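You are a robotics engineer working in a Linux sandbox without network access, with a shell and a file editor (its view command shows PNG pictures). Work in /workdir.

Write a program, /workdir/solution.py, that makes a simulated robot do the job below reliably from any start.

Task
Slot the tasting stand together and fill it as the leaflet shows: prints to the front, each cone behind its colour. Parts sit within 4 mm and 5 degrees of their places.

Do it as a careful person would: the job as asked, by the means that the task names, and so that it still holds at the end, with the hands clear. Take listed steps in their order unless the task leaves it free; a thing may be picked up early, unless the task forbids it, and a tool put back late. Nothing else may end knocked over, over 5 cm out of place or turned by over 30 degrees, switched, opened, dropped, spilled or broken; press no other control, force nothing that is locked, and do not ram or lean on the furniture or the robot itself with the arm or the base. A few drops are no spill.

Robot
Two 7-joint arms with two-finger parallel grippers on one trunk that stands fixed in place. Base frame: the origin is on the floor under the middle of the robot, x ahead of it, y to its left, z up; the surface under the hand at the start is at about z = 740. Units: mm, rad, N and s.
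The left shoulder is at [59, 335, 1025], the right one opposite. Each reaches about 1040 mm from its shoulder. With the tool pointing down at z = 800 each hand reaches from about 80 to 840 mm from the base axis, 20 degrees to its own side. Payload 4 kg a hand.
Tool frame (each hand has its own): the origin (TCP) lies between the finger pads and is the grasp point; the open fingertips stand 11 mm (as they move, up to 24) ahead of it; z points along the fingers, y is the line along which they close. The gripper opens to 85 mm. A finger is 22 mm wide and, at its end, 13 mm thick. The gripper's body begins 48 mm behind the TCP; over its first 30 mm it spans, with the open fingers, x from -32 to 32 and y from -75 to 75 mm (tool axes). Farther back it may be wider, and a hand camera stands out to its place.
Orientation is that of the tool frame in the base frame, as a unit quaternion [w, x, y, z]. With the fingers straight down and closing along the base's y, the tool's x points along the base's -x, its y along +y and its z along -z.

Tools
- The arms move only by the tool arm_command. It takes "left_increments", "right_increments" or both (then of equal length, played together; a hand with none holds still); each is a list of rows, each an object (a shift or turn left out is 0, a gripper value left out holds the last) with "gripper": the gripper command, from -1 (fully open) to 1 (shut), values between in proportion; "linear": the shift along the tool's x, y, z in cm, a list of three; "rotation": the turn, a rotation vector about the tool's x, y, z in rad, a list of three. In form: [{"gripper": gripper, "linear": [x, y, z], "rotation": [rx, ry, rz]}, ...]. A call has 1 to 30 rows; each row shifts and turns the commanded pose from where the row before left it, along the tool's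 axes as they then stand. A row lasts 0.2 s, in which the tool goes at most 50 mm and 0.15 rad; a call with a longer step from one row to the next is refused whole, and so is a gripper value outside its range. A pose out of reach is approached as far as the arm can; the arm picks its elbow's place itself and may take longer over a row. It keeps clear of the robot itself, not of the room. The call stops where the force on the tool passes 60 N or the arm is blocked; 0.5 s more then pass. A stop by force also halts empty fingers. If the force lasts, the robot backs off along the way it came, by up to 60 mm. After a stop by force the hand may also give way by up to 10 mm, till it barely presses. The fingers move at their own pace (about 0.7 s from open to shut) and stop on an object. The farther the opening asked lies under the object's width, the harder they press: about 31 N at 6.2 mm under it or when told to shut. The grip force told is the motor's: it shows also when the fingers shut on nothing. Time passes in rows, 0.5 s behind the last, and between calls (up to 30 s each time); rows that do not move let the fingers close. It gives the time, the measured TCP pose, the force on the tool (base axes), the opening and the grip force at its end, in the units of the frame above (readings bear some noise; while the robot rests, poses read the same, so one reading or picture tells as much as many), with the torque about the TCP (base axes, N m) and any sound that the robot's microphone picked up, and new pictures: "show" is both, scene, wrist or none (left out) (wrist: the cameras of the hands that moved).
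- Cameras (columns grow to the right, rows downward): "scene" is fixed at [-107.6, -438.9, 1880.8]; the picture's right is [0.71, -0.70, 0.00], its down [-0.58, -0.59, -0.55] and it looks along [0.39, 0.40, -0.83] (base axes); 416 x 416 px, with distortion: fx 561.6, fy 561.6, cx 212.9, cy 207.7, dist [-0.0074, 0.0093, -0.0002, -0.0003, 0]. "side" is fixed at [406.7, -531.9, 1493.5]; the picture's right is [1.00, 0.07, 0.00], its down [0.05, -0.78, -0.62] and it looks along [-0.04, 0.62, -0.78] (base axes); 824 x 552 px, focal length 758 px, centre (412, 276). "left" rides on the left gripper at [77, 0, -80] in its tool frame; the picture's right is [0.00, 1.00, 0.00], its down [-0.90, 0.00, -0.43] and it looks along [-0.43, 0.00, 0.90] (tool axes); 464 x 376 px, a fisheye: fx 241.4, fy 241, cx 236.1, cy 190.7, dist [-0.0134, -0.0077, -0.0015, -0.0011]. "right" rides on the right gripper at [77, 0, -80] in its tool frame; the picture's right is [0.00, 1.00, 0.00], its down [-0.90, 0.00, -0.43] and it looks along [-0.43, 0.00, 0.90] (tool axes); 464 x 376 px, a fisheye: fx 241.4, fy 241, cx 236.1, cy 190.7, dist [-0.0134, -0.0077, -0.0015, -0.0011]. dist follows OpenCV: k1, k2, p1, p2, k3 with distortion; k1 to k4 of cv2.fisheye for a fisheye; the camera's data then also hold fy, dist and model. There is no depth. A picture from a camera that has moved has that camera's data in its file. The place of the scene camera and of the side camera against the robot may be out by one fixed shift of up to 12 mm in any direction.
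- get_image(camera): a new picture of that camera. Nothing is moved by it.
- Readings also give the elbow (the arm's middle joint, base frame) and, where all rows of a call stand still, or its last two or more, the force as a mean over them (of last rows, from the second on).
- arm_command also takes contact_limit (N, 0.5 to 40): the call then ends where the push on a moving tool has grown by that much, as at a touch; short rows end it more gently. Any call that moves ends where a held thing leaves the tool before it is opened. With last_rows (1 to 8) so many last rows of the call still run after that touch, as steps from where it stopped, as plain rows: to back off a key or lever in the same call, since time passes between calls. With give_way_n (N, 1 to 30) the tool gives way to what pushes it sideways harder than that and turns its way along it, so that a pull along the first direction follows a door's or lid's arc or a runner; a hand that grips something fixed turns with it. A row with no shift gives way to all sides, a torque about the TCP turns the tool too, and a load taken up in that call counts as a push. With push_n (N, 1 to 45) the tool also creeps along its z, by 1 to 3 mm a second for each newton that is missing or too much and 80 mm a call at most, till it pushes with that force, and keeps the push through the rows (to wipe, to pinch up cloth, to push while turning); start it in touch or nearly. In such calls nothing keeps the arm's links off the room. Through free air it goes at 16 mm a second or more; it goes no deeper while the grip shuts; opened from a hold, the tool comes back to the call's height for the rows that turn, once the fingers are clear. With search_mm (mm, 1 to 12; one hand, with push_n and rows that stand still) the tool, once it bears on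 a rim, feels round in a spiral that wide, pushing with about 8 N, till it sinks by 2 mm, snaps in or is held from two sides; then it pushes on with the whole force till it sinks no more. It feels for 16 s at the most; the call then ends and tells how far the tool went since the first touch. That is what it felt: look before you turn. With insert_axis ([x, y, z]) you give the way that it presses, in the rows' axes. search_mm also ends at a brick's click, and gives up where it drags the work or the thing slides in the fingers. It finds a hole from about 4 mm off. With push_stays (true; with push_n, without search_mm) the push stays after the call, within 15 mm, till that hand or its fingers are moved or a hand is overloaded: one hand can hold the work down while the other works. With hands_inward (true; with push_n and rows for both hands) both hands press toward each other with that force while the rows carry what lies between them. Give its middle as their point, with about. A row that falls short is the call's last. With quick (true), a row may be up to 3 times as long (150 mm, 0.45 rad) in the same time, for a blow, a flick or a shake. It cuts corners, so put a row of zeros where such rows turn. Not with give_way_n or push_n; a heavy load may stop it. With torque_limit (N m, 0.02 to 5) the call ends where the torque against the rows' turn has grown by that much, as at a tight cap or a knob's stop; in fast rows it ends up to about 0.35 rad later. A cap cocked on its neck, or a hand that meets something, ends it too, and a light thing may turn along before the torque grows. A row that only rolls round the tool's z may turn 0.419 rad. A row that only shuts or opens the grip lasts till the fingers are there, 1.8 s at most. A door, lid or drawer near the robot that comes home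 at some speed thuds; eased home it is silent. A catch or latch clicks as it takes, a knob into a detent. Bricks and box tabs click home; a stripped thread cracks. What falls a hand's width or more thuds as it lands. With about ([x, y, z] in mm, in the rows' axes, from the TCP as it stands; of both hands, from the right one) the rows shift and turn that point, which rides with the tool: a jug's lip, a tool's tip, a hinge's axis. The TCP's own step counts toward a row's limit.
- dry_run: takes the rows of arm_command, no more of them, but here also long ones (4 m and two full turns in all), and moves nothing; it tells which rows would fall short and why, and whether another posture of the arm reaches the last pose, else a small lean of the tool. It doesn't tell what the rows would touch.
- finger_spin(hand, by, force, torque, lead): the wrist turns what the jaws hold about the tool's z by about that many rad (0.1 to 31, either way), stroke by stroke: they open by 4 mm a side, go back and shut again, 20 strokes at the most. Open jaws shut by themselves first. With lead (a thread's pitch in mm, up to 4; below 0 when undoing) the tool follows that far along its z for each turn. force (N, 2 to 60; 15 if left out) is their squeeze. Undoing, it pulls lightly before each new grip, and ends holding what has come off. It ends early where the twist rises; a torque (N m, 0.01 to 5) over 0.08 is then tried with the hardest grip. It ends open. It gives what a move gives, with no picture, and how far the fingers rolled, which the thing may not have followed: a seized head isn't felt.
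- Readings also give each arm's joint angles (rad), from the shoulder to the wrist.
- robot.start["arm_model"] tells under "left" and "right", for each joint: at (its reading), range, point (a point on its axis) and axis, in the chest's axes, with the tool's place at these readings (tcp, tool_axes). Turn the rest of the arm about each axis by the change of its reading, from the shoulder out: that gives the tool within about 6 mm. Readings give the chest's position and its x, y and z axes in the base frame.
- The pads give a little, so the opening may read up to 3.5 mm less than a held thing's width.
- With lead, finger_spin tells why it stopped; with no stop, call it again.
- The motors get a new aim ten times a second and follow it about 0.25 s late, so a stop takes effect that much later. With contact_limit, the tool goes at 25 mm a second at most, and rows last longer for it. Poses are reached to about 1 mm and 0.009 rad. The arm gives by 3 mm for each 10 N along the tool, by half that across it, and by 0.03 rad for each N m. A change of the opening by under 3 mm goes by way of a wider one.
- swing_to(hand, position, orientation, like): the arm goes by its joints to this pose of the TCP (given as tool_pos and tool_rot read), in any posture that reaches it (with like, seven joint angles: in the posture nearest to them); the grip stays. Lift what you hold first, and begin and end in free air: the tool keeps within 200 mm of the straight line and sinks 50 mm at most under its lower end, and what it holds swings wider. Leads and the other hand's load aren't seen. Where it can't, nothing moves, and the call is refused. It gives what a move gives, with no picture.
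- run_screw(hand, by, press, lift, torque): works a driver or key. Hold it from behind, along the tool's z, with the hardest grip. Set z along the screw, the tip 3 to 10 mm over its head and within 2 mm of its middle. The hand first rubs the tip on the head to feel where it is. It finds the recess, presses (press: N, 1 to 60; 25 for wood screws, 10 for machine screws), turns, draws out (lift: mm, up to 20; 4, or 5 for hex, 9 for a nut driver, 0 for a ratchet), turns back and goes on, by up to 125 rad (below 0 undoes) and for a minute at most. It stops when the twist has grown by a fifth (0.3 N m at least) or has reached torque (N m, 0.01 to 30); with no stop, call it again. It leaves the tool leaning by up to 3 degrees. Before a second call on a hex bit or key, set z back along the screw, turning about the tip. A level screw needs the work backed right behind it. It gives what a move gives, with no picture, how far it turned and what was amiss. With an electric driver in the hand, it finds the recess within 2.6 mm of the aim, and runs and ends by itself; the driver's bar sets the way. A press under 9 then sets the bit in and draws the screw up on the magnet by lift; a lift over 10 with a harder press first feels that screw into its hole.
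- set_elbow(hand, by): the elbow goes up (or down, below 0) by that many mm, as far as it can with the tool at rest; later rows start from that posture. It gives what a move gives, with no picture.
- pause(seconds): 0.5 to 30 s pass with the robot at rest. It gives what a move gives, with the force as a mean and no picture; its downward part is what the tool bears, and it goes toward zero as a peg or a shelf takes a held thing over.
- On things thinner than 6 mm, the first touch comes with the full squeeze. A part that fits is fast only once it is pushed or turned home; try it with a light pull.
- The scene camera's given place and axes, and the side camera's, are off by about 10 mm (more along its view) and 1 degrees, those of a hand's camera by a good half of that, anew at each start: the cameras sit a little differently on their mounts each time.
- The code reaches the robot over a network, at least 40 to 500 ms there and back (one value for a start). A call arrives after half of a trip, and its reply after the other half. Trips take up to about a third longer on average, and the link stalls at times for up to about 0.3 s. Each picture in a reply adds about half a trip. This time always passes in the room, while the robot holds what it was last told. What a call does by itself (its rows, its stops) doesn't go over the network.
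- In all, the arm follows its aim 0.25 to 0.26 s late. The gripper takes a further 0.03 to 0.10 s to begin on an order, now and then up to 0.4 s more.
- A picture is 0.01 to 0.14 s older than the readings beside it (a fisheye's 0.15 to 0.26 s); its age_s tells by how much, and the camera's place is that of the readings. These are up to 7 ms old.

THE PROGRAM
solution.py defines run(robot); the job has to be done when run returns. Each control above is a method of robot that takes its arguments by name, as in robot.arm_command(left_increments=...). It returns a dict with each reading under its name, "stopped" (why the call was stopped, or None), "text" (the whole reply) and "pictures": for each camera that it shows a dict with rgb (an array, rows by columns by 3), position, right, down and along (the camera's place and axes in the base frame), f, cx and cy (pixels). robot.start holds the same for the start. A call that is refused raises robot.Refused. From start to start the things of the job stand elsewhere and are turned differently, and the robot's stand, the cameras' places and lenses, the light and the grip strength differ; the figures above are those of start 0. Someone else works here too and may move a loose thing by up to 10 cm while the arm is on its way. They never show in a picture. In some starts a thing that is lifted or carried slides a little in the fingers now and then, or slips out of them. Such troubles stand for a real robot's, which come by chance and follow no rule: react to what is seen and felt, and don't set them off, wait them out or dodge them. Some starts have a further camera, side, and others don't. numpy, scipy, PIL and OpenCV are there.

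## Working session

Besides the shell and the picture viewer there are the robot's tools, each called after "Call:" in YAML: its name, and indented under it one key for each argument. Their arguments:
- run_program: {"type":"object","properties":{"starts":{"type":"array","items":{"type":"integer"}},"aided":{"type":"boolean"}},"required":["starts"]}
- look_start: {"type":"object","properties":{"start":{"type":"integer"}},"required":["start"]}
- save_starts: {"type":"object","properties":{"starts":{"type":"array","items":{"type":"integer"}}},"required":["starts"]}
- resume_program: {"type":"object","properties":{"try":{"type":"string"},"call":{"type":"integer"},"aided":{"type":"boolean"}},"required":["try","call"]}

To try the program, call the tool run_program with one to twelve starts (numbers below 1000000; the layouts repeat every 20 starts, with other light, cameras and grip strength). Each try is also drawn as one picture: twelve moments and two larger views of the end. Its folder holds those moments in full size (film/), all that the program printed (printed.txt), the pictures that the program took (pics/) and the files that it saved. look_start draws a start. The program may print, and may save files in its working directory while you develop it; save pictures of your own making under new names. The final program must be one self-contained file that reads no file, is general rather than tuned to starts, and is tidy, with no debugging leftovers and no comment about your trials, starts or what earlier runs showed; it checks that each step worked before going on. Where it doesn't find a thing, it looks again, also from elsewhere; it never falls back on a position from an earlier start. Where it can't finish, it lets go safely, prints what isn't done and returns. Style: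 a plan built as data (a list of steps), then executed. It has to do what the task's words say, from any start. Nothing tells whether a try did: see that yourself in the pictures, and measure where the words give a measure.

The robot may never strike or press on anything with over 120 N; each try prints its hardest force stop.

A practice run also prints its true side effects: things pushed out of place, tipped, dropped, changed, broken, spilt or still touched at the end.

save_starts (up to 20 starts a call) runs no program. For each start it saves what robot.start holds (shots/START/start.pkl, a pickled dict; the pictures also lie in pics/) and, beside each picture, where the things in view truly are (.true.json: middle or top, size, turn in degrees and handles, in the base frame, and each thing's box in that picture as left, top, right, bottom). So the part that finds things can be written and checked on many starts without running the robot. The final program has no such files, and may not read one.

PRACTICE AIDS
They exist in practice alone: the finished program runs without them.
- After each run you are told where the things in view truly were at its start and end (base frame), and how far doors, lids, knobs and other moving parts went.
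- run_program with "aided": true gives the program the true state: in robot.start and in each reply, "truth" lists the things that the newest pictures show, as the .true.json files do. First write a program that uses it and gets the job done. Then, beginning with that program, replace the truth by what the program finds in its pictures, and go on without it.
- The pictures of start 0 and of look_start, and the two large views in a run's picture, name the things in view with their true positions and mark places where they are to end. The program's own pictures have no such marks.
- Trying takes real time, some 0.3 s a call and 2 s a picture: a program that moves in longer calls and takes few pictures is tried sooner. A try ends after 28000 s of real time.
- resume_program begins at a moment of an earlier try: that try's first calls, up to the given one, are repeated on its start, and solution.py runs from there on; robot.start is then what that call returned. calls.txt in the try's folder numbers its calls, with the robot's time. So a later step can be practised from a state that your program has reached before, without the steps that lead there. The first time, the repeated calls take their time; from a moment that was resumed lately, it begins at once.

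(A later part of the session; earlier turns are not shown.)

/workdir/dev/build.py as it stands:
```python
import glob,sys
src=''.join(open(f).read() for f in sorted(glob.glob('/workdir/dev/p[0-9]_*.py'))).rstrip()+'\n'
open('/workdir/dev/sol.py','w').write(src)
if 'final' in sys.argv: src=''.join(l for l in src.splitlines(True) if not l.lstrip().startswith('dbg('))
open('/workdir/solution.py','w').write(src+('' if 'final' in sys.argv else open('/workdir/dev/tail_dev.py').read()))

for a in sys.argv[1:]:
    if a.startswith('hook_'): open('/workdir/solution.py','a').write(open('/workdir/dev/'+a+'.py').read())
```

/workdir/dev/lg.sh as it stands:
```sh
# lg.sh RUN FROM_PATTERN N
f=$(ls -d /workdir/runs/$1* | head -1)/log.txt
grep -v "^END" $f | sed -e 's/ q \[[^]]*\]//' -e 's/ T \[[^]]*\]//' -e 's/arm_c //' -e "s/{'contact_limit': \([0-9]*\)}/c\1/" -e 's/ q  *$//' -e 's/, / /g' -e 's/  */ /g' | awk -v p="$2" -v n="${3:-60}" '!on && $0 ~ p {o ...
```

```bash
cd /workdir/dev; python3 build.py final; sh lg.sh 047 "STEP front" 190 200 | grep -v "fit#.*\(rear\|label\|sign\)" | head -150
```

```text
STEP front side board
 choice left 5.8 [ 0.5 0. -0.87] 56.0
#37 140s l 2 [524.1 256.1 950.7] F [-0.1 -0.7 0.3] w 13.9 0.1
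#38 144s l 15 [572.8 257.9 920.3] F [-0.6 -0.7 0.4] w 13.9 0.0 
#39 146s l 2 [572.7 257.9 920.1] F [0.6 0.0 0.5] w 13.9 0.0
 fit#17 front side board [13] [570.5 258.1 745.5|97.2 t0.1] d [-1. -0.3 -0.5 0.1 -0. -0.1] 0.90/135
#40 149s l 6 c6 [568.2 259.6 890.2] F [-0.3 -0.7 0.6] w 13.9 0.0
#41 150s l 2 [568.2 259.6 890.3] F [0.5 1.6 -0.5] w 13.9 0.1
 fit#18 front side board [14] [570.8 258.5 745.4|97.1 t0.1] d [ 0.3 -0.3 -0.1 -0.3 -0. -0.1] 0.89/135
#42 152s l 3 c6 [570.4 258.9 892.0] F [0.6 -0.5 0.2] w 13.9 0.0
#43 154s l 5 c6 [570.7 259.1 872.7] F [-0.9 -0.1 1.3] w 13.9 0.1
#44 156s l 3 c6 [568.6 258.4 872.8] F [-0.2 0.2 0.7] w 13.9 0.0
#45 160s l 15 c5 [569.3 258.9 835.3] F [0.5 -0.4 0.1] w 13.9 0.1 
#46 162s l 6 [570.0 259.8 835.3] F [0.7 0.3 -0.5] w 6.1 28.9
#47 165s l 10 c12 [569.7 259.1 868.0] F [0.5 0.4 0.0] w 6.1 29.6 
#48 173s r 23 [290.2 -638.7 1088.0] F [-0.2 0.4 0.1] w 85.5 0.1 
#49 180s l 26 [608.2 -173.0 878.0] F [-0.2 0.4 0.2] w 6.1 29.3 
#50 185s r 20 [642.7 -303.2 918.9] F [0.2 -0.7 0.2] w 85.5 0.1 
#51 186s l 2 [608.1 -173.1 878.1] F [-0.8 -0.5 -0.1] w 6.1 29.5
#52 188s r 2 [642.6 -303.4 918.9] F [-0.6 0.0 0.3] w 85.5 0.1
 fit#22 plinth [15 16] [578.7 -62.6 740.0|-85.7 t0.0] d [-0.2 -1.5 -0. -0. -0. 0.2] 0.98/98 0.55/62
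 fit#23 front side board [15 16] [608.2 -172.5 789.2|4.2 t0.3] d [ 1.9 0.3 0.7 0.1 -0.2 0.1] 0.57/87 0.83/127
 fit#24 front side board [15 16] [608.2 -172.5 789.2|4.2 t0.3] d [ 1.9 0.3 0.7 0.1 -0.2 0.1] 0.57/87 0.83/127
 fit#25 front side board [15 16] [609.1 -172.3 788.8|4.3 t1.1] d [-6.7 0.4 1.3 0.1 5.9 0.2] 0.65/89 0.80/127
 fit#26 front side board [15 16] [602.3 -173.2 789.5|4.1 t4.3] d [ 5.6 0.1 0.2 0.1 -2.8 -0.1] 0.61/84 0.38/119
 fit#27 front side board [15 16] [607.8 -172.4 788.5|4.3 t0.4] d [1.5 0.5 5.9 0.1 0.1 0.2] 0.64/88 0.87/128
 fit#28 front side board [15 16] [610.6 -172.6 786.7|4.2 t2.9] d [-4.7 -0.1 5.1 -0.2 4. 0.1] 0.67/84 0.35/122
 fit#29 front side board [15 16] [599.6 -173.3 784.0|4.3 t6.0] d [ 2.8 0.1 0.4 -0. -1.1 0. ] 0.65/86 0.30/122
 fit#30 front side board [15 16] [607.5 -172.5 779.3|4.4 t0.4] d [ 1.3 0.3 2.8 -0.2 0.3 0.3] 0.38/93 0.42/126
 fit#31 front side board [15 16] [612.2 -172.5 778.2|4.4 t3.7] d [-3.4 -0.1 2.3 -0.3 3.2 0.2] 0.43/95 0.17/122
 fit#32 front side board [15 16] [599.3 -173.4 781.9|4.2 t6.3] d [ 2.1 0.1 4.2 0.1 -0.9 -0.1] 0.54/84 0.30/122
 fit#33 front side board [15 16] [607.3 -172.6 772.1|4.4 t0.7] d [ 1. 0.2 1.6 -0.3 0.6 0.3] 0.37/97 0.29/126
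 fit#34 front side board [15 16] [611.6 -172.5 772.8|4.2 t3.3] d [-4. -0. 3. 0. 3.6 0. ] 0.38/97 0.17/126
 fit#35 front side board [15 16] [597.8 -173.6 775.2|4.2 t7.0] d [ 0.7 -0. 3.3 -0.1 -0.1 -0. ] 0.35/91 0.20/122
 fit#36 front side board [15 16] [607.0 -172.8 765.0|4.2 t0.8] d [ 0.8 0.1 0.5 -0.2 0.7 0.1] 0.32/96 0.39/128
 fit#37 front side board [15 16] [613.0 -172.4 765.3|4.2 t4.4] d [-2.8 -0.1 1.4 -0.3 2.5 0.1] 0.37/97 0.23/125
 fit#38 front side board [15 16] [597.5 -173.6 765.3|4.2 t7.4] d [ 0.9 0.1 -0.6 -0.2 0.3 0. ] 0.38/93 0.22/126
 fit#39 front side board [15 16] [608.2 -172.6 789.4|4.2 t0.3] d [ 2. 0.2 -7.1 0. -0.3 0.1] 0.57/84 0.83/127
 fit#40 front side board [15 16] [611.8 -172.6 790.7|4.5 t2.9] d [-4.7 -0.1 -5.1 -0.3 3.9 0.4] 0.57/81 0.53/127
 fit#41 front side board [15 16] [597.2 -173.8 795.6|4.1 t7.6] d [ 0.8 -0.2 -2.3 -0.1 0.5 -0.1] 0.54/78 0.19/113
 off [ 2.63 3.16 21.78 0.31 -0.13 -0.05]
#53 192s l 5 c6 [606.2 -176.4 858.4] F [-0.1 0.2 -0.4] w 6.1 28.7
#54 194s l 2 [606.2 -176.4 858.6] F [0.3 -0.4 -1.3] w 6.1 28.4
#55 195s r 2 [642.6 -303.3 918.9] F [-0.3 0.8 -0.4] w 85.5 0.0
 fit#42 plinth [17 18] [577.4 -62.8 740.0|-85.9 t0.0] d [ 0.1 -1.3 -0. -0. -0. -0.2] 0.90/91 0.41/46
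 fit#43 front side board [17 18] [606.2 -176.8 769.3|4.6 t0.4] d [ 0.4 0.1 -0.3 -0.1 -0.3 0.3] 0.57/95 0.83/117
 fit#44 front side board [17 18] [606.2 -176.8 769.3|4.6 t0.4] d [ 0.4 0.1 -0.3 -0.1 -0.3 0.3] 0.57/95 0.83/117
 fit#45 front side board [17 18] [607.0 -176.8 768.8|4.4 t0.9] d [-8.4 0. 0.4 -0.1 6. 0.1] 0.67/89 0.73/116
 fit#46 front side board [17 18] [599.7 -177.2 769.5|4.4 t4.8] d [ 3.5 0.2 -0.9 0.1 -2.3 0. ] 0.60/91 0.46/114
 fit#47 front side board [17 18] [606.6 -176.8 768.8|4.6 t0.8] d [ 0.7 0.1 5.2 -0.1 -0.8 0.3] 0.67/94 0.77/114
 fit#48 front side board [17 18] [609.8 -176.5 766.7|4.5 t3.1] d [-5.2 0.1 3.9 -0.1 3.8 0.1] 0.51/93 0.56/115
 fit#49 front side board [17 18] [601.6 -177.1 767.0|4.4 t3.3] d [ 4.9 0.2 2.8 0.1 -3.8 0. ] 0.67/91 0.46/117
 fit#50 front side board [17 18] [605.8 -176.6 762.7|4.6 t0.3] d [-0. 0.3 5.1 -0.1 0. 0.3] 0.54/99 0.62/118
 fit#51 front side board [17 18] [613.3 -176.4 763.9|4.8 t6.0] d [-1.3 -0.1 6.6 -0.5 0.9 0.4] 0.45/100 0.38/113
 fit#52 front side board [17 18] [596.7 -177.8 761.0|4.1 t6.5] d [ 0. -0.1 2.2 0.2 -0.6 -0.3] 0.57/84 0.43/95
 fit#53 front side board [17 18] [605.8 -176.8 753.6|4.6 t0.5] d [-0. 0.2 2. -0.3 0. 0.3] 0.35/102 0.48/88
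 fit#54 front side board [17 18] [611.5 -176.3 752.9|4.4 t4.5] d [-3.7 0.2 1.9 -0.1 2.4 0. ] 0.31/94 0.25/88
 fit#55 front side board [17 18] [597.4 -177.5 756.5|4.6 t6.0] d [ 0.6 0.1 3.8 -0.2 -1.1 0.2] 0.38/102 0.28/88
 fit#56 front side board [17 18] [604.9 -176.9 747.3|4.6 t1.2] d [-1. 0.1 1.7 -0.3 0.9 0.3] 0.34/101 0.33/84
 fit#57 front side board [17 18] [612.1 -176.3 746.8|4.3 t6.4] d [-3.1 0.1 1.7 0.1 0.5 -0. ] 0.48/84 0.29/90
 fit#58 front side board [17 18] [596.7 -177.7 746.7|4.5 t6.5] d [ 0.3 -0. -0.1 -0.3 -0.6 0.2] 0.35/101 0.16/79
 fit#59 front side board [17 18] [605.8 -176.9 769.8|4.4 t0.3] d [ 0. 0. -7.7 -0.1 0. 0.1] 0.58/88 0.78/118
 fit#60 front side board [17 18] [612.8 -176.5 776.3|4.8 t6.3] d [-2.7 -0.2 -0.8 -0.4 0.6 0.4] 0.52/82 0.25/116
 fit#61 front side board [17 18] [597.3 -177.6 776.0|4.3 t6.6] d [ 1.3 0.1 -2.7 -0. -0.6 -0. ] 0.56/78 0.32/106
 off [ 2.16 -0.77 1.81 -0.33 -0.22 0.57]
#56 199s l 3 c6 [604.7 -176.5 856.8] F [0.1 -0.8 -0.5] w 6.1 29.0
#57 200s l 3 c6 [603.6 -176.3 856.7] F [-0.7 -0.5 -0.5] w 6.1 29.1
#58 202s l 3 c6 [603.7 -174.4 856.4] F [0.6 0.1 0.1] w 6.1 28.5
#59 204s l 3 c6 [603.5 -176.7 855.9] F [-0.2 0.0 -0.2] w 6.1 29.6
#60 205s l 3 c6 [604.7 -176.1 857.0] F [-0.2 0.0 -1.1] w 6.1 28.8
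#61 208s l 18 c8 [605.9 -176.4 851.6] F [-0.2 0.3 0.3] w 6.1 28.8 stopped in row 10 (left hand): touch
 short 13.3 [ 1.82 -0.53]
#62 210s l 4 [604.6 -177.2 858.2] F [-0.3 0.2 -0.9] w 6.1 28.9
#63 211s l 2 [604.6 -177.1 858.3] F [1.0 -0.2 -0.1] w 6.1 28.9
#64 212s r 2 [642.6 -303.4 918.9] F [-0.1 -0.3 -0.1] w 85.5 0.0
 fit#62 plinth [19 20] [577.7 -62.8 740.0|-85.9 t0.0] d [ 0. 0.2 -0. -0. -0. 0. ] 0.89/92 0.38/37
 fit#63 front side board [19 20] [602.7 -177.4 769.1|4.1 t1.2] d [-1.7 0.1 0.4 0. 1.4 0. ] 0.56/93 0.83/116
 fit#64 front side board [19 20] [602.7 -177.4 769.1|4.1 t1.2] d [-1.7 0.1 0.4 0. 1.4 0. ] 0.56/93 0.83/116
 fit#65 front side board [19 20] [608.1 -177.3 768.6|4.2 t2.7] d [-5.9 -0.1 0.7 -0.1 4.5 0.2] 0.47/94 0.45/113
 fit#66 front side board [19 20] [599.2 -177.4 769.5|4.1 t3.8] d [ 4.3 0.4 0.1 0.1 -3. 0. ] 0.62/95 0.59/116
 fit#67 front side board [19 20] [603.2 -177.3 768.6|4.1 t0.8] d [-1.3 0.2 5.9 0. 1. 0.1] 0.55/94 0.82/117
 fit#68 front side board [19 20] [609.7 -177.1 765.5|4.3 t5.7] d [-3.9 -0.1 3.3 -0.4 1.5 0.3] 0.47/106 0.39/117
 fit#69 front side board [19 20] [599.3 -177.5 768.2|4.0 t3.6] d [ 3.9 0.3 4.7 0.2 -3.2 -0.1] 0.64/94 0.63/115
 fit#70 front side board [19 20] [602.6 -177.4 758.9|4.2 t1.3] d [-1.8 0.1 2.2 -0.3 1.4 0.1] 0.39/108 0.48/93
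 fit#71 front side board [19 20] [610.1 -177.3 760.6|4.3 t5.2] d [-3.4 -0.3 4.4 -0.4 2. 0.2] 0.40/105 0.28/103
 fit#72 front side board [19 20] [594.2 -178.0 760.7|3.9 t7.1] d [-1. 0.2 2.7 0.1 0.3 -0.2] 0.36/94 0.40/93
 fit#73 front side board [19 20] [603.0 -177.4 752.5|4.3 t1.0] d [-1.4 0.1 1.8 -0.4 1. 0.2] 0.34/107 0.41/87
 fit#74 front side board [19 20] [611.0 -177.1 752.7|4.6 t5.4] d [-2.8 -0.1 2.4 -0.7 1.9 0.5] 0.38/103 0.28/88
 fit#75 front side board [19 20] [595.2 -177.9 753.4|4.2 t6.4] d [ 0.1 0.2 1.5 -0.3 -0.4 0.2] 0.39/109 0.29/82
 fit#76 front side board [19 20] [602.8 -177.4 746.8|4.3 t1.0] d [-1.6 0.1 2.1 -0.4 1. 0.2] 0.32/108 0.26/81
 fit#77 front side board [19 20] [613.1 -177.0 745.2|4.5 t7.9] d [-0.9 -0.2 0.7 -0.5 -0.7 0.4] 0.32/98 0.27/89
 fit#78 front side board [19 20] [595.0 -177.8 748.6|4.3 t7.1] d [-0.3 0.3 2.7 -0.4 0.3 0.3] 0.32/105 0.19/77
 fit#79 front side board [19 20] [603.4 -177.5 774.9|4.0 t0.8] d [-1.1 0. -1.8 0. 1. -0. ] 0.43/81 0.56/113
 fit#80 front side board [19 20] [612.2 -177.1 777.1|4.4 t6.4] d [-1.8 -0.2 0.6 -0.4 0.9 0.3] 0.46/80 0.29/118
 fit#81 front side board [19 20] [595.2 -177.7 774.1|4.1 t7.0] d [ 0.7 0.4 -3.8 0.2 0.2 -0. ] 0.60/85 0.36/107
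 off [-1.68 -1.16 1.6 -0.17 1.23 -0.03]
#65 216s l 3 c6 [604.2 -175.9 856.7] F [-0.2 0.2 0.1] w 6.1 28.9
#66 217s l 3 c6 [604.7 -177.2 856.4] F [-0.4 0.5 -0.7] w 6.1 28.9
#67 219s l 3 c6 [603.9 -176.6 857.5] F [-0.9 0.1 0.1] w 6.1 28.8
#68 220s l 3 c6 [605.2 -176.4 856.2] F [-0.3 -0.3 0.6] w 6.1 29.0
#69 222s l 3 c6 [604.3 -176.6 857.2] F [0.2 0.3 -1.1] w 6.1 28.6
#70 223s l 2 [604.2 -176.7 857.1] F [0.8 -0.5 -0.3] w 6.1 29.0
#71 225s r 2 [642.6 -303.4 918.9] F [-0.2 0.0 -0.3] w 85.5 0.0
 fit#82 plinth [21 22] [577.9 -62.6 740.0|-85.8 t0.0] d [-0.1 0.2 -0. -0. -0. 0.1] 0.92/90 0.49/49
 fit#83 front side board [21 22] [604.0 -176.2 768.2|4.2 t0.4] d [-0.5 -0.2 -0.1 -0. 0.2 0.1] 0.64/91 0.83/114
 fit#84 front side board [21 22] [604.0 -176.2 768.2|4.2 t0.4] d [-0.5 -0.2 -0.1 -0. 0.2 0.1] 0.64/91 0.83/114
 fit#85 front side board [21 22] [606.4 -176.2 768.2|4.1 t2.0] d [-7.6 -0.3 0.9 -0.1 4.9 0. ] 0.58/93 0.54/111
 fit#86 front side board [21 22] [597.8 -176.3 768.9|4.2 t4.7] d [ 2.9 0.2 -0.2 0.1 -2.5 0.1] 0.64/92 0.47/110
 fit#87 front side board [21 22] [604.4 -176.1 767.7|4.2 t0.3] d [-0. -0.1 5.4 -0. -0.3 0.1] 0.65/94 0.81/114
 fit#88 front side board [21 22] [607.5 -175.6 765.5|4.1 t2.6] d [-6. 0.2 4.1 0.1 4.3 0.1] 0.46/96 0.56/110
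 fit#89 front side board [21 22] [596.0 -176.6 764.8|4.0 t6.1] d [ 0.9 0. 1.4 0.2 -1.1 -0.1] 0.57/91 0.46/110
 fit#90 front side board [21 22] [603.7 -176.0 758.3|4.4 t0.5] d [-0.7 0.1 2. -0.3 0.3 0.3] 0.39/107 0.48/91
 fit#91 front side board [21 22] [611.6 -175.2 760.2|4.1 t5.6] d [-1.9 0.3 4.2 0. 1.3 0.1] 0.32/103 0.40/102
 fit#92 front side board [21 22] [594.7 -176.5 760.7|4.2 t6.7] d [-0.6 0.2 3.1 0.1 -0.4 0. ] 0.50/94 0.41/92
 fit#93 front side board [21 22] [603.3 -176.0 753.9|4.5 t0.8] d [-1.2 0.1 3.6 -0.4 0.7 0.4] 0.37/106 0.45/87
 fit#94 front side board [21 22] [610.8 -175.5 752.1|4.4 t5.2] d [-2.9 0. 2.2 -0.4 1.7 0.4] 0.32/104 0.29/87
 fit#95 front side board [21 22] [594.4 -176.6 754.0|4.4 t7.0] d [-0.9 0.2 2.4 -0.2 -0.1 0.3] 0.35/109 0.29/82
 fit#96 front side board [21 22] [603.8 -176.1 745.9|4.2 t0.2] d [-0.6 -0. 1.6 -0.3 0.1 0.2] 0.30/103 0.30/80
 fit#97 front side board [21 22] [611.5 -175.5 745.1|4.1 t6.4] d [-2.4 0. 1.2 -0.1 0.5 0.1] 0.34/94 0.27/89
 fit#98 front side board [21 22] [593.9 -176.6 747.0|4.5 t7.4] d [-1.3 0.2 1.3 -0.3 0.3 0.3] 0.35/106 0.19/77
 fit#99 front side board [21 22] [603.1 -176.2 768.8|4.2 t1.0] d [-1.3 -0.1 -7.5 -0. 0.8 0.1] 0.59/91 0.78/115
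 fit#100 front side board [21 22] [611.5 -175.1 775.3|3.9 t6.1] d [-2.6 0.4 -0.6 0.5 0.8 -0.1] 0.55/80 0.27/117
 fit#101 front side board [21 22] [595.2 -176.5 774.9|4.3 t7.5] d [ 0.6 0.1 -2.5 0.1 0.4 0.2] 0.65/84 0.34/105
 off [-0.78 -0.18 0.71 0.22 0.29 -0.05]
#72 228s l 3 c6 [605.7 -176.1 856.4] F [0.4 0.5 -0.9] w 6.1 28.9
#73 230s l 3 c6 [605.7 -176.2 857.2] F [0.7 1.2 -0.6] w 6.1 28.9
#74 232s l 3 c6 [605.0 -176.0 855.2] F [0.1 0.0 -0.3] w 6.1 29.1
#75 233s l 3 c6 [604.8 -176.7 856.2] F [-0.4 0.4 -0.3] w 6.1 28.8
#76 236s l 17 c8 [604.9 -177.3 851.8] F [-0.6 -0.1 -0.2] w 6.1 28.9 stopped in row 9 (left hand): touch
 short 13.8 [-0.4 -0.82]
#77 238s l 4 [604.1 -177.2 856.3] F [-1.7 0.6 -0.1] w 6.1 29.0
#78 239s l 2 [604.1 -177.2 856.1] F [-0.1 -0.7 -0.9] w 6.1 28.5
#79 241s r 2 [642.6 -303.4 918.9] F [-0.8 -0.4 -0.1] w 85.5 0.0
 fit#102 plinth [23 24] [577.6 -62.7 740.0|-85.9 t0.0] d [ 0. -0.3 -0. -0. -0. -0.1] 0.90/90 0.36/39
 fit#103 front side board [23 24] [602.7 -176.4 767.5|4.3 t1.1] d [-0.9 0.3 0.4 0.2 0.8 0.1] 0.65/92 0.87/113
 fit#104 front side board [23 24] [602.7 -176.4 767.5|4.3 t1.1] d [-0.9 0.3 0.4 0.2 0.8 0.1] 0.65/92 0.87/113
 fit#105 front side board [23 24] [606.5 -176.6 767.1|4.2 t2.0] d [-6.6 -0.1 0.9 -0.1 4.7 0.1] 0.56/94 0.50/111
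 fit#106 front side board [23 24] [597.8 -176.8 767.8|4.1 t4.8] d [ 3.8 0.2 -0.1 0.3 -2.5 -0.1] 0.61/88 0.54/110
 fit#107 front side board [23 24] [602.6 -176.5 765.6|4.2 t1.3] d [-1. 0.2 4.5 0.2 0.9 0. ] 0.73/94 0.58/113
 fit#108 front side board [23 24] [609.0 -176.5 762.5|4.3 t4.6] d [-3.9 -0.3 2.1 -0.4 2.1 0.3] 0.45/99 0.44/110
 fit#109 front side board [23 24] [596.6 -176.9 763.5|4.1 t5.7] d [ 2.4 0.2 1.4 0.3 -1.7 -0.1] 0.71/90 0.42/102
 fit#110 front side board [23 24] [603.3 -176.6 757.9|4.3 t0.5] d [-0.3 0.1 2.8 -0.3 0.3 0.2] 0.38/101 0.48/90
 fit#111 front side board [23 24] [610.4 -176.3 759.4|4.6 t5.5] d [-2.2 -0.2 4.7 -0.5 1.3 0.5] 0.42/106 0.31/100
 fit#112 front side board [23 24] [593.0 -177.1 759.1|4.2 t7.9] d [-1.4 0.3 2.5 0.2 0.6 -0. ] 0.52/91 0.38/85
 fit#113 front side board [23 24] [602.8 -176.5 751.7|4.5 t1.0] d [-0.7 0.2 2.6 -0.4 0.7 0.4] 0.33/105 0.45/86
 fit#114 front side board [23 24] [608.7 -176.4 751.0|4.6 t3.5] d [-4.2 -0.1 2.5 -0.6 3.2 0.5] 0.33/103 0.39/83
 fit#115 front side board [23 24] [594.0 -177.0 753.2|4.4 t7.1] d [-0.5 0.3 2.8 -0.1 -0.2 0.2] 0.38/103 0.29/79
 fit#116 front side board [23 24] [602.6 -176.7 744.8|4.5 t1.0] d [-1. 0. 1.7 -0.5 0.7 0.3] 0.28/102 0.29/78
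 fit#117 front side board [23 24] [611.8 -176.2 743.8|4.4 t6.4] d [-1.3 -0.2 1. -0.5 0.4 0.4] 0.32/102 0.26/87
 fit#118 front side board [23 24] [593.4 -177.1 746.1|4.3 t7.8] d [-0.9 0.2 1.6 -0.2 0.5 0.1] 0.32/107 0.14/77
```

```bash
cd /workdir/dev; L=../runs/047_start103/log.txt; grep "^END" $L; grep -E "short|TROUBLE|choice|SEATED|rescue|stopped in row" $L | sed -e 's/ q \[[^]]*\]//' -e 's/ T \[[^]]*\]//' -e 's/arm_c //' -e "s/{'contact_limit': \([0-9]*\)}/c\1/" -e 's/F \[.*//' | awk '/short/{printf "%s | %s\n", prev, $0; next} /stopped|^#/{prev=$0; next} {print}' | cut -c1-130; grep "fit#.* plinth" $L | awk 'NR<8 || NR%12==0' | cut -c1-150; grep -n "TAB\b\|SLOT_\|THICK =" p2_shapes.py | head -20
```

```text
END plinth [577.8 -62.0 740.0|-85.9 t0.0]
END leaflet [742.2 -138.6 740.0|-90.0 t0.0]
END rack [590.9 261.7 740.0|-82.7 t0.1]
END sign board [655.0 268.8 745.8|-82.6 t0.2]
END rear side board [613.4 265.4 745.2|-83.0 t0.6]
END front side board [605.6 -175.7 749.4|3.7 t0.4]
END label rail [528.9 254.6 745.9|-82.9 t0.5]
END cone shelf [428.2 226.4 754.0|93.3 t0.0]
END shelf rest [429.0 226.8 740.0|93.5 t0.0]
END red cone [595.8 -308.5 755.5|172.5 t0.0]
END yellow cone [445.8 -288.8 755.5|172.5 t0.0]
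END green cone [670.9 -318.4 755.5|172.5 t0.0]
END blue cone [520.9 -298.7 755.5|172.5 t0.0]
END carrier [558.4 -303.6 740.0|172.5 t0.0]
END toothpick pot [390.0 -53.9 740.8|-0.0 t0.3]
END mount left [ 0.9   2.33 -5.9  -7.12  6.1   4.01] [206.54 188.13 169.47]
END mount right [ 2.97  5.61  2.08 -0.58  3.78  0.69] [232.18 220.76 201.88]
END real 3482s cpu 464s
   choice left 5.8 [ 0.5   0.   -0.87] 56.0
#61 208s l 18 c8 [605.9, -176.4, 851.6]  |    short 13.3 [ 1.82 -0.53]
#76 236s l 17 c8 [604.9, -177.3, 851.8]  |    short 13.8 [-0.4  -0.82]
#91 266s l 18 c8 [606.4, -175.2, 851.1]  |    short 13.4 [ 1.85 -0.9 ]
#103 290s l 18 c8 [604.5, -176.8, 851.8]  |    short 14.6 [0.7  0.19]
#111 307s l 17 c8 [608.9, -175.8, 848.4]  |    short 11.0 [ 4.43 -0.49]
#125 336s l 17 c8 [602.6, -175.8, 849.2]  |    short 12.7 [ 1.05 -0.07]
#141 368s l 18 c8 [601.8, -175.6, 847.6]  |    short 11.4 [ 0.75 -0.72]
#156 399s l 17 c8 [600.4, -177.1, 847.5]  |    short 12.4 [0.6  0.36]
#169 429s l 18 c8 [600.2, -176.8, 849.4]  |    short 14.2 [0.39 0.23]
#178 447s l 18 c8 [599.4, -177.2, 848.6]  |    short 13.5 [ 1.21 -0.63]
TROUBLE Trouble("the front side board doesn't go in")
#193 483s l 17 c8 [597.7, -178.3, 849.3]  |    short 14.3 [-0.36 -1.27]
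#198 497s l 17 c8 [596.7, -176.8, 848.7]  |    short 13.7 [-0.81  0.66]
#213 526s l 18 c8 [601.6, -176.2, 845.6]  |    short 10.9 [ 3.1  -0.46]
#229 559s l 18 c8 [597.4, -177.7, 847.8]  |    short 15.0 [ 0.59 -0.39]
#234 574s l 17 c8 [597.5, -177.4, 846.8]  |    short 13.8 [ 0.89 -0.73]
#242 595s l 17 c8 [595.4, -176.9, 846.3]  |    short 13.4 [-0.75  0.03]
#257 631s l 18 c8 [598.8, -175.8, 844.4]  |    short 11.8 [ 1.15 -0.59]
#272 663s l 18 c8 [595.7, -179.1, 846.4]  |    short 15.4 [ 0.97 -1.56]
#280 681s l 17 c8 [595.6, -176.7, 845.0]  |    short 13.6 [0.55 0.45]
#289 699s l 18 c8 [594.4, -176.2, 842.7]  |    short 11.4 [ 0.36 -0.86]
TROUBLE Trouble("the front side board doesn't go in")
   choice left 5.7 [ 0.5   0.   -0.87] 56.0
#334 874s l 18 c8 [604.3, -175.9, 848.9]  |    short 12.6 [0.57 0.15]
#349 907s l 17 c8 [605.6, -175.6, 847.8]  |    short 12.2 [2.01 0.14]
#364 938s l 17 c8 [606.5, -175.6, 845.9]  |    short 10.9 [ 4.09 -1.02]
#379 973s l 18 c8 [602.3, -176.3, 847.4]  |    short 12.9 [0.18 0.44]
#391 1001s l 18 c8 [601.1, -178.0, 849.4]  |    short 15.1 [-0.4  -2.35]
#399 1018s l 17 c8 [601.2, -174.9, 845.7]  |    short 12.0 [1.76 0.54]
#415 1055s l 17 c8 [603.1, -175.3, 844.9]  |    short 11.3 [ 3.55 -0.96]
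#430 1090s l 17 c8 [596.9, -179.3, 847.0]  |    short 15.1 [-0.27 -1.42]
#436 1103s l 17 c8 [599.1, -178.6, 846.9]  |    short 14.9 [ 0.3  -1.15]
#441 1114s l 17 c8 [600.3, -176.7, 843.4]  |    short 11.4 [ 2.24 -0.73]
TROUBLE Trouble("the front side board doesn't go in")
#454 1148s l 17 c8 [597.7, -176.4, 844.7]  |    short 14.1 [-0.12 -0.42]
#463 1170s l 18 c8 [598.5, -176.8, 842.4]  |    short 11.5 [ 1.27 -0.35]
#481 1213s l 18 c8 [595.4, -175.7, 842.1]  |    short 12.5 [ 0.82 -0.69]
#492 1238s l 18 c8 [594.6, -177.7, 843.3]  |    short 14.7 [ 0.69 -1.08]
#500 1256s l 18 c8 [596.1, -175.3, 840.4]  |    short 11.9 [1.51 0.14]
#511 1282s l 17 c8 [593.4, -176.6, 840.5]  |    short 12.7 [ 1.25 -0.69]
#532 1331s l 17 c8 [594.1, -175.5, 841.4]  |    short 15.0 [ 0.46 -0.32]
#547 1362s l 18 c8 [591.8, -178.0, 841.1]  |    short 14.2 [-1.27 -0.66]
#563 1397s l 18 c8 [595.8, -176.3, 841.0]  |    short 14.8 [0.55 0.72]
#576 1428s l 18 c8 [591.7, -176.3, 841.4]  |    short 15.2 [ 0.87 -1.25]
TROUBLE Trouble("the front side board doesn't go in")
   choice left 5.8 [ 0.5   0.   -0.87] 56.0
#628 1650s l 18 c8 [604.1, -174.7, 852.3]  |    short 13.8 [0.35 0.05]
#628 1650s l 18 c8 [604.1, -174.7, 852.3]  |    short 0.3 [1.14 0.37]
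   SEATED front side board True [ 1.46 -0.23  0.39 -0.12  0.41 -0.44]
  fit#0 plinth [0, 1] [575.1 -67.0 740.0|94.3 t0.0] d [-3.3 -2.7 -0.   0.   0.  -1.7] 0.47/152 0.83/145
  fit#1 plinth [0, 1] [574.9 -67.1 740.0|-85.8 t0.0] d [ 3.3  2.6 -0.  -0.  -0.  -1.8] 0.50/159 0.98/154
  fit#2 plinth [2, 3, 4, 5, 6, 7, 8, 9, 10, 11] [580.2 -62.6 740.0|-85.9 t0.0] d [-4.1  5.6 -0.   0.  -0.  -0.1] 0.84/203 1.00/176 1.00/191 1.00/204 1
  fit#3 plinth [2, 3, 4, 5, 6, 7, 8, 9, 10, 11] [580.1 -62.6 739.9|94.1 t0.0] d [ 4.  -5.5 -0.1 -0.   0.  -0.1] 0.72/202 0.73/174 0.76/191 0.78/204 0.
  fit#22 plinth [15, 16] [578.7 -62.6 740.0|-85.7 t0.0] d [-0.2 -1.5 -0.  -0.  -0.   0.2] 0.98/98 0.55/62
  fit#42 plinth [17, 18] [577.4 -62.8 740.0|-85.9 t0.0] d [ 0.1 -1.3 -0.  -0.  -0.  -0.2] 0.90/91 0.41/46
  fit#62 plinth [19, 20] [577.7 -62.8 740.0|-85.9 t0.0] d [ 0.   0.2 -0.  -0.  -0.   0. ] 0.89/92 0.38/37
  fit#162 plinth [29, 30] [577.6 -62.5 740.0|-85.9 t0.0] d [-0.1 -0.  -0.  -0.  -0.  -0. ] 0.91/87 0.41/37
  fit#462 plinth [53, 54] [576.9 -62.3 740.0|-85.9 t0.0] d [-0.   0.1  0.  -0.  -0.   0. ] 0.90/73 0.48/64
  fit#493 plinth [55, 56] [576.2 -66.7 740.0|-85.7 t0.0] d [-0.9  0.1  0.  -0.   0.   0.1] 0.62/77 0.36/47
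  fit#524 plinth [57, 58] [569.4 22.2 740.0|-85.7 t0.0] d [-0.1 -0.2  0.  -0.  -0.   0.1] 0.33/79 0.49/51
  fit#536 plinth [57, 58] [578.3 -97.2 740.0|-85.8 t0.0] d [-0.3  0.   0.   0.  -0.   0.1] 0.33/109 0.24/17
  fit#683 plinth [67, 68] [568.3 31.0 740.0|-85.7 t0.0] d [ 1.5 -0.3  0.   0.  -0.   0.2] 0.34/77 0.44/55
  fit#695 plinth [67, 68] [576.9 -85.6 740.0|-85.9 t0.0] d [-1.7 -0.   0.   0.  -0.   0. ] 0.47/100 0.33/30
  fit#746 plinth [69, 70] [570.7 3.2 740.0|-85.8 t0.0] d [-0.6 -0.1  0.   0.   0.   0.1] 0.38/80 0.26/53
  fit#758 plinth [69, 70] [579.4 -117.1 740.0|-85.8 t0.0] d [ 0.   0.   0.   0.  -0.   0.1] 0.32/110 0.12/16
  fit#809 plinth [71, 72] [572.9 -27.3 740.0|-85.7 t0.0] d [-0.1 -0.1  0.   0.  -0.   0.2] 0.39/88 0.30/43
  fit#821 plinth [71, 72] [581.8 -146.8 740.0|-85.8 t0.0] d [-0.3  0.2 -0.   0.   0.   0.1] 0.31/121 0.15/20
  fit#872 plinth [73, 74] [575.3 -60.1 740.0|-85.7 t0.0] d [ 2.8  0.  -0.  -0.   0.   0.2] 0.57/80 0.33/40
  fit#922 plinth [77, 78] [575.4 -62.7 740.0|-86.0 t0.0] d [ 0.2 -0.4  0.   0.  -0.  -0. ] 0.84/70 0.45/42
  fit#934 plinth [77, 78] [576.4 -77.4 740.0|-86.0 t0.0] d [-0.3  0.  -0.   0.   0.   0. ] 0.37/100 0.24/45
  fit#965 plinth [79, 80] [568.5 12.6 740.0|-85.7 t0.0] d [ 0.1 -0.2 -0.  -0.  -0.   0.3] 0.37/78 0.28/57
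  fit#977 plinth [79, 80] [577.3 -106.8 740.0|-85.8 t0.0] d [-0.2  0.1  0.   0.  -0.   0.2] 0.32/100 0.25/16
  fit#1227 plinth [99, 100] [577.7 -62.3 740.0|-85.9 t0.0] d [ 0.   0.3 -0.  -0.  -0.   0. ] 0.93/85 0.37/41
  fit#1491 plinth [115, 116] [572.0 2.7 740.0|-85.8 t0.0] d [-0.1 -0.   0.  -0.  -0.   0.1] 0.37/82 0.25/56
  fit#1503 plinth [115, 116] [580.4 -117.1 740.0|-86.1 t0.0] d [ 0.  -0.1  0.   0.   0.  -0.1] 0.29/114 0.19/16
  fit#1534 plinth [117, 118] [573.8 -27.7 740.0|-85.9 t0.0] d [ 0.3 -0.1  0.   0.   0.   0.1] 0.36/91 0.40/40
  fit#1546 plinth [117, 118] [582.4 -146.9 740.0|-85.9 t0.0] d [-0.1  0.1  0.   0.  -0.   0.1] 0.29/124 0.07/15
  fit#1615 plinth [123, 124] [574.9 -37.2 740.0|-85.8 t0.0] d [-0.  -0.  -0.  -0.   0.   0.1] 0.52/93 0.05/59
  fit#1627 plinth [123, 124] [583.7 -157.1 740.0|-85.7 t0.0] d [ 0.2  0.2  0.   0.  -0.   0.2] 0.25/122 0.00/18
  fit#1640 plinth [125, 126] [576.3 -65.9 740.0|-85.8 t0.0] d [-1.4 -0.   0.   0.   0.   0.1] 0.61/79 0.15/46
  fit#1653 plinth [127, 128] [569.0 22.3 740.0|-85.7 t0.0] d [ 0.1 -0.5  0.   0.  -0.   0.2] 0.34/79 0.29/49
  fit#1665 plinth [127, 128] [578.3 -97.1 740.0|-85.5 t0.0] d [-0.1  0.3  0.   0.  -0.   0.4] 0.32/106 0.12/16
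  fit#1696 plinth [129, 130] [571.3 -5.6 740.0|-85.9 t0.0] d [-1.8 -0.1  0.   0.  -0.   0.1] 0.38/82 0.49/59
  fit#1708 plinth [129, 130] [580.1 -127.3 740.0|-85.9 t0.0] d [ 0.3  0.1  0.   0.  -0.   0. ] 0.33/114 0.13/15
  fit#1816 plinth [137, 138] [569.9 -7.2 740.0|-86.1 t0.0] d [ 0.5 -0.  -0.  -0.   0.  -0.1] 0.36/80 0.42/52
  fit#1828 plinth [137, 138] [578.4 -126.1 740.0|-85.9 t0.0] d [-0.4  0.  -0.  -0.   0.   0.1] 0.33/107 0.12/16
  fit#1841 plinth [139, 140] [571.7 -36.1 740.0|-85.8 t0.0] d [-0.5 -0.   0.   0.  -0.   0.2] 0.45/83 0.13/23
  fit#1853 plinth [139, 140] [580.1 -155.8 740.0|-86.0 t0.0] d [-0.5 -0.1 -0.  -0.   0.  -0.1] 0.29/115 0.14/14
  fit#1924 plinth [145, 146] [572.6 -46.8 740.0|-86.0 t0.0] d [ 0.   0.1  0.   0.   0.  -0. ] 0.40/72 0.19/26
  fit#1975 plinth [147, 148] [573.9 -61.6 740.0|-85.9 t0.0] d [-0.   0.3  0.   0.  -0.   0. ] 0.78/64 0.58/45
  fit#1987 plinth [147, 148] [575.3 -78.3 740.0|-85.8 t0.0] d [ 1.7  0.2 -0.   0.  -0.   0.1] 0.47/96 0.44/41
  fit#2056 plinth [153, 154] [567.2 33.8 740.0|-85.9 t0.0] d [-0.5 -0.1 -0.  -0.  -0.   0. ] 0.34/74 0.35/54
  fit#2068 plinth [153, 154] [575.9 -84.8 740.0|-85.9 t0.0] d [-1.7  0.2 -0.   0.  -0.   0. ] 0.46/99 0.29/34
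  fit#2081 plinth [155, 156] [569.3 2.8 740.0|-85.9 t0.0] d [ 0.4 -0.4 -0.  -0.  -0.  -0. ] 0.32/79 0.32/60
  fit#2093 plinth [155, 156] [578.2 -116.7 740.0|-85.8 t0.0] d [ 0.1  0.1  0.   0.  -0.   0.1] 0.34/107 0.00/21
  fit#2106 plinth [157, 158] [571.4 -26.5 740.0|-86.1 t0.0] d [-0.3 -0.4 -0.  -0.   0.  -0.2] 0.30/82 0.59/37
  fit#2118 plinth [157, 158] [580.0 -146.1 740.0|-85.6 t0.0] d [-0.3 -0.2 -0.  -0.  -0.   0.3] 0.27/109 0.15/13
  fit#2149 plinth [159, 160] [572.3 -58.5 740.0|-86.2 t0.0] d [ 2.  -0.5 -0.  -0.   0.  -0.2] 0.48/75 0.32/38
  fit#2284 plinth [169, 170] [577.2 -62.3 740.0|-85.8 t0.0] d [ 1.1  5.2 -0.  -0.  -0.   0.2] 0.93/100 0.19/63
  fit#2296 plinth [169, 170] [578.4 -78.8 740.0|-85.7 t0.0] d [ 1.6  0.  -0.  -0.  -0.   0.1] 0.43/131 0.06/62
  fit#2327 plinth [171, 172] [571.8 13.0 740.0|-85.9 t0.0] d [-0.1 -0.4 -0.  -0.   0.  -0.2] 0.32/93 0.21/62
  fit#2339 plinth [171, 172] [582.3 -106.1 740.0|-84.9 t0.0] d [-0.4  1.2 -0.  -0.  -0.   0.7] 0.16/133 0.26/50
  fit#2390 plinth [173, 174] [574.4 -17.1 740.0|-85.8 t0.0] d [ 0.  -0.5 -0.  -0.   0.  -0. ] 0.31/102 0.13/67
  fit#2402 plinth [173, 174] [585.3 -135.8 740.0|-85.2 t0.0] d [-0.7  1.5 -0.  -0.  -0.   0.5] 0.17/139 0.61/36
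  fit#2433 plinth [175, 176] [577.2 -46.4 740.0|-84.9 t0.0] d [-0.4  0.3 -0.  -0.   0.   0.8] 0.25/95 0.31/58
  fit#2464 plinth [177, 178] [577.8 -62.0 740.0|-85.9 t0.0] d [ 0.3 -0.2 -0.  -0.  -0.  -0.2] 0.98/94 0.38/112
  fit#2476 plinth [177, 178] [578.0 -75.9 740.0|-86.0 t0.0] d [-1.2 -0.8 -0.  -0.   0.  -0.1] 0.32/121 0.08/104
5:THICK = 6.0
7:SLOT_X, SLOT_Y = 115.0, 18.5
10:TAB, SHOULDER, NOTCH, NOTCH_Y = 15.0, 90.0, 20.0, 50.0
249:    rail = Board("white", mirrored(notched_foot(SLOT_X) + [(131, 47), (128, 50)]), THICK, True,
260:               + [rectangle(x - 3.3, x + 3.3, SLOT_Y - 40.5, SLOT_Y + 40.5) for x in (-SLOT_X, SLOT_X)])
264:             [(-40, 40, -3, 3, 0, TAB), (-66, 66, -3, 3, TAB, 70), (-46.7, 46.7, -3, 3, 70, SHOULDER),
266:SIGN = Board("red", mirrored(notched_foot(SLOT_X) + [(131, 105), (110, 121.5), (55, 133.5)]), THICK, True,
274:              + [rectangle(x - 3.7, x + 3.7, -12.5, 12.5) for x in (-SLOT_X, SLOT_X)])
```

```bash
cd /workdir/dev; sed -n 1,28p p5_survey.py; sed -n 75,260p p5_survey.py
```

```text
# ---------------------------------------------------------------- finding the things

WORK_AREA = (180, 760, -520, 520)
NEAR_EDGE = 230.0
RACK_PITCH = 42.0
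RACK_BOARDS = ("sign board", "rear side board", "front side board", "label rail")
CARRIER_HOLES = (-113.5, -37.8, 37.8, 113.5)
ON_TABLE = freedom(10, 10, 0.02, 0.002, 0.002, 5)
IN_RACK = freedom(8, 3, 1, 3, 0.3, 2)
UPRIGHT = freedom(8, 8, 1.5, 1, 1, 0.01)
ANY_WAY = freedom(8, 8, 8, 6, 6, 6)
LABEL = grid(np.arange(-15, 16, 5), [0], (28, 33, 38))
PRINTS = {"label rail": ("cone", np.vstack([LABEL + (x, 0, 0) for x in HOLES])),
          "sign board": ("gold", grid(np.arange(-90, 91, 2), [0], np.arange(92, 112, 2)))}


@dataclass(order=True)
class Match:
    score: float
    share: float        # of the edge points that are borne out
    pose: np.ndarray = field(compare=False)


def around(pose, reach):
    x, y = pose[:2, 3]
    return x - reach, x + reach, y - reach, y + reach


                     for extra in (0, 25, -25, 50, -50) for further in (0, 50)
                     for flip, lean in ((0, 20), (0, 8), (180, -58))]
            if cell.go_to_any(arm, poses, (cell.other(arm), arm)):
                return [cell.look(arm)]
    return []


def look_around(cell, thing, bearing=55):
    """Two slanting views of a thing, one from either side."""
    point = np.array([*thing.pose[:2, 3], max(thing.pose[2, 3], TABLE + 50)])
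    return look_at(cell, point, bearing, 300) + look_at(cell, point, -bearing, 300)


def overview(cell):
    """A view of the table from high above with each hand."""
    for arm in cell.arms:
        cell.set_opening(arm, FULL_OPENING)
    views = []
    for arm in sorted(cell.arms, key=lambda arm: arm.side * arm.tool[1, 3]):
        poses = [pointing((400, arm.side * y, 1080), yaw, -10) for y in (190, 250) for yaw in (0, 20, -20)]
        cell.go_to_any(arm, poses, (arm,))
        views.append(cell.look(arm))
    return views


def find_plinth(cell, views, area):
    """The plinth, turned the way that its slots and pocket bear out best, and what stands on it."""
    known = cell.things.get("plinth")
    others = cell.screens(known, *(cell.things[name] for name in cell.placed))
    score, pose = search(views, PLINTH_MARKS, area, range(0, 180, 4), others)
    if score < 0.25:
        return []
    ways = [Thing("plinth", PLINTH, pose @ turn(z=angle)) for angle in (0, 180)]
    support = {way: overall(fit(way, views, others, ON_TABLE, (10, 6, 4, 2))) for way in ways}
    plinth = min(ways, key=lambda way: gap(way.pose, known.pose)[1]) if cell.placed else max(ways, key=support.get)
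    if cell.calibrated and support[plinth] < 0.3:
        return []
    return [plinth] + [cell.things[name].moved(plinth.pose @ inverse(known.pose)) for name in cell.placed]


def far_edge(plinth):
    return plinth.pose[0, 3] + plinth.boxes().extents[0, 0]


def find_leaflet(cell, views, area):
    score, pose = search(views, LEAFLET_MARKS, area, range(-98, -81, 4), cell.screens())
    return [Thing("leaflet", LEAFLET, pose)] if score > 0.4 else []


def find_rack(cell, views, area):
    """The rack and the boards still in it, from the sign at its back."""
    waiting = [name for name in RACK_BOARDS if name not in cell.homes]
    marks = SIGN_MARKS if "rear side board" in waiting else SIGN_MARKS[:-1]
    score, pose = search(views, marks, area, range(-180, 180, 4))
    if score < 0.55:
        return []
    sign = Thing("sign board", SIGN, pose @ shift(z=THICK))
    rack = RACK.boxes.at(pose @ shift(y=-1.5 * RACK_PITCH))
    if overall(fit(sign, views, rack, freedom(8, 8, 1, 0.5, 0.3, 4))) < 0.3:
        return []
    found = sign.pose @ shift(0, -1.5 * RACK_PITCH, -THICK)
    if "rack" in cell.things:
        before = cell.things["rack"].pose
        found = min((found, sign.pose @ turn(z=180) @ shift(0, -1.5 * RACK_PITCH, -THICK)),
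                    key=lambda way: gap(way, before)[1])
        return [cell.things[name].moved(found @ inverse(before)) for name in waiting + ["rack"]]
    shapes = (SIGN, SIDE, SIDE, make_rail(CONE_COLOURS))
    return [Thing("rack", RACK, found)] + [Thing(name, shape, sign.pose @ shift(y=-row * RACK_PITCH))
                                           for row, (name, shape) in enumerate(zip(RACK_BOARDS, shapes))]


def find_shelf(cell, views, area):
    score, pose = search(views, SHELF_MARKS, area, range(0, 180, 3))
    shelf = Thing("cone shelf", SHELF, pose @ shift(z=14))
    others = cell.screens(cell.things.get("cone shelf"), cell.things.get("shelf rest"))
    if score < 0.2 or overall(fit(shelf, views, others, ON_TABLE)) < (0.35 if score > 0.45 else 0.6):
        return []
    return [shelf, Thing("shelf rest", SHELF_REST, shelf.pose @ shift(z=-14))]


def sort_cones(views, colours, places, others):
    """Which cone stands near which of the places: for each colour its place's index, the cone and its support."""
    table = [[search(views, cone_marks(colour), around(place, 8), [0], others, 2.0) for place in places]
             for colour in colours]
    order = max(permutations(range(len(places))), key=lambda order: sum(row[k][0] for row, k in zip(table, order)))
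    cones = [Thing(colour + " cone", Cone(colour), row[k][1] @ shift(z=85 - CONE_SUNK))
             for colour, row, k in zip(colours, table, order)]
    return order, cones, [fit(cone, views, others, UPRIGHT, (8, 6, 4, 3)) for cone in cones]


def find_cones(cell, views, area):
    """The carrier, by the row of cones still in it, and which cone stands where."""
    colours = [colour for colour in CONE_COLOURS if colour + " cone" not in cell.homes]
    known = cell.things.get("carrier")
    others = cell.screens(known, *(cell.things.get(colour + " cone") for colour in colours))
    if known:
        holes = [(inverse(known.pose) @ cell.things[colour + " cone"].pose)[0, 3] for colour in colours]
        yaws = heading(known.pose) + (np.arange(-45, 46, 3) if len(holes) > 1 else np.zeros(1))
    else:
        holes, yaws = CARRIER_HOLES, range(0, 180, 3)
    marks = [(points + (x, 0, 0), paint, weight / len(holes)) for x, colour in zip(holes, colours)
             for points, paint, weight in cone_marks(colour if known else "cone")]
    for score, carrier in islice(peaks(views, marks, area, yaws, others), 5):
        order, cones, supports = sort_cones(views, colours, [carrier @ shift(x) for x in holes], others)
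        dbg('   cones?', round(score, 2), round(overall(sum(supports, [])), 2), carrier[:2, 3])
        if score > 0.25 and overall(sum(supports, [])) > 0.5:
            break
    else:
        return []
    places, weights = np.take(holes, order), np.array([evidence(support) + 1 for support in supports])
    along, across = np.array([(inverse(carrier) @ cone.pose)[:2, 3] for cone in cones]).T
    slope, aside = np.polyfit(places, across, 1, w=weights) if len(cones) > 1 else (0.0, across[0])
    carrier = carrier @ shift(np.average(along - places, weights=weights ** 2), aside) @ turn(z=math.degrees(slope))
    for cone, x in zip(cones, places):
        cone.pose = carrier @ shift(x, 0, 85 - CONE_SUNK)
    return cones + [Thing("carrier", CARRIER, carrier)]


def find_pot(cell, views, area):
    """Of the places where something like toothpicks shows, the one where the pot's edges do too."""
    others = cell.screens(cell.things.get("toothpick pot"))
    best, found = 0.0, []
    for score, pose in islice(peaks(views, POT_MARKS, area, [0], others), 6):
        pot = Thing("toothpick pot", POT, pose)
        support = overall(fit(pot, views, others, UPRIGHT, (5, 3, 2)))
        dbg('   pot?', round(score, 2), round(support, 2), pose[:2, 3])
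        if score > 0.5 and support > 0.52 and score * support ** 2 > best:
            best, found = score * support ** 2, [pot]
    return found


def locate(cell, name, finder, views, area):
    """Find a thing and those that go with it; while it doesn't show, add views from other places."""
    x0, x1, y0, y1 = area
    for along, across, yaw in ((0.5, 0.75, 0), (0.5, 0.25, 0), (0.75, 0.5, 60), (0.25, 0.5, -60), (None,) * 3):
        found = finder(cell, views, area) if views else []
        if found:
            cell.learn(found)
            return
        if yaw is not None:
            views += look_over(cell, (x0 + along * (x1 - x0), y0 + across * (y1 - y0)), yaw)
    raise Trouble("can't find the " + name)


def calibrate(cell):
    """Look at the plinth from all sides with each hand, and so learn where the cameras really sit."""
    plinth, views = cell.things["plinth"], []
    middle = carry(plinth.pose, (0, 0, PLINTH_TOP))
    for arm in cell.arms:
        cell.park(cell.other(arm))
        towards = unit((arm.points[1] - middle) * (1, 1, 0))
        for yaw, lean, aside in ((0, 15, 0), (90, -25, 0), (180, -10, 90), (180, 10, -90), (270, -20, 0)):
            target = middle + carry(turn(z=yaw), (0, aside, 0))
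            poses = [shift(*(closer * towards)) @ aim(target, distance, yaw + extra, lean)
                     for closer in (0, 50, 100, 150) for distance in (255, 285) for extra in (0, -20, 20)]
            if cell.go_to_any(arm, poses, (arm,)):
                views.append(cell.look(arm))
    cameras, start, results = [arm.camera for arm in cell.arms], plinth.pose, []
    for angle in (0, 180):
        plinth.pose = start @ turn(z=angle)
        for camera in cameras:
            camera.offset = np.eye(4)
        support = fit(plinth, views, Boxes.of([]), freedom(20, 20, 0.1, 0.01, 0.01, 5),
                      (36, 28, 20, 14, 9, 5, 3, 2, 1.5), cameras)
        results.append((support, plinth.pose, [camera.offset for camera in cameras]))
    support, plinth.pose, offsets = max(results, key=lambda result: overall(result[0]))
    agreeing = [view.camera for view, (share, count) in zip(views, support) if share > 0.6 and count > 40]
    cell.calibrated = all(agreeing.count(camera) >= 3 for camera in cameras)
    for camera, offset in zip(cameras, offsets):
        camera.offset = offset if cell.calibrated else np.eye(4)
    if not cell.calibrated:
        raise Trouble("the pictures of the plinth don't agree")
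    return views


def face_front(cell, part, views):
    """Turn a printed board's frame so that its print is in front, if the views show it the other way round."""
    if part.name not in PRINTS:
        return
    (paint, patch), behind = PRINTS[part.name], 0.0
    for view in views:
        face = unit(carry(inverse(part.pose), view.eye))[1]
        points = carry(part.pose @ shift(y=math.copysign(THICK / 2, face)), patch)
        hidden = Boxes.join([view.robot, cell.screens(part)]).hide(view.eye, points)
        points = points[view.covers(view.pixels(points)) & ~hidden]
        if abs(face) > 0.25 and len(points) > 0.3 * len(patch):
```

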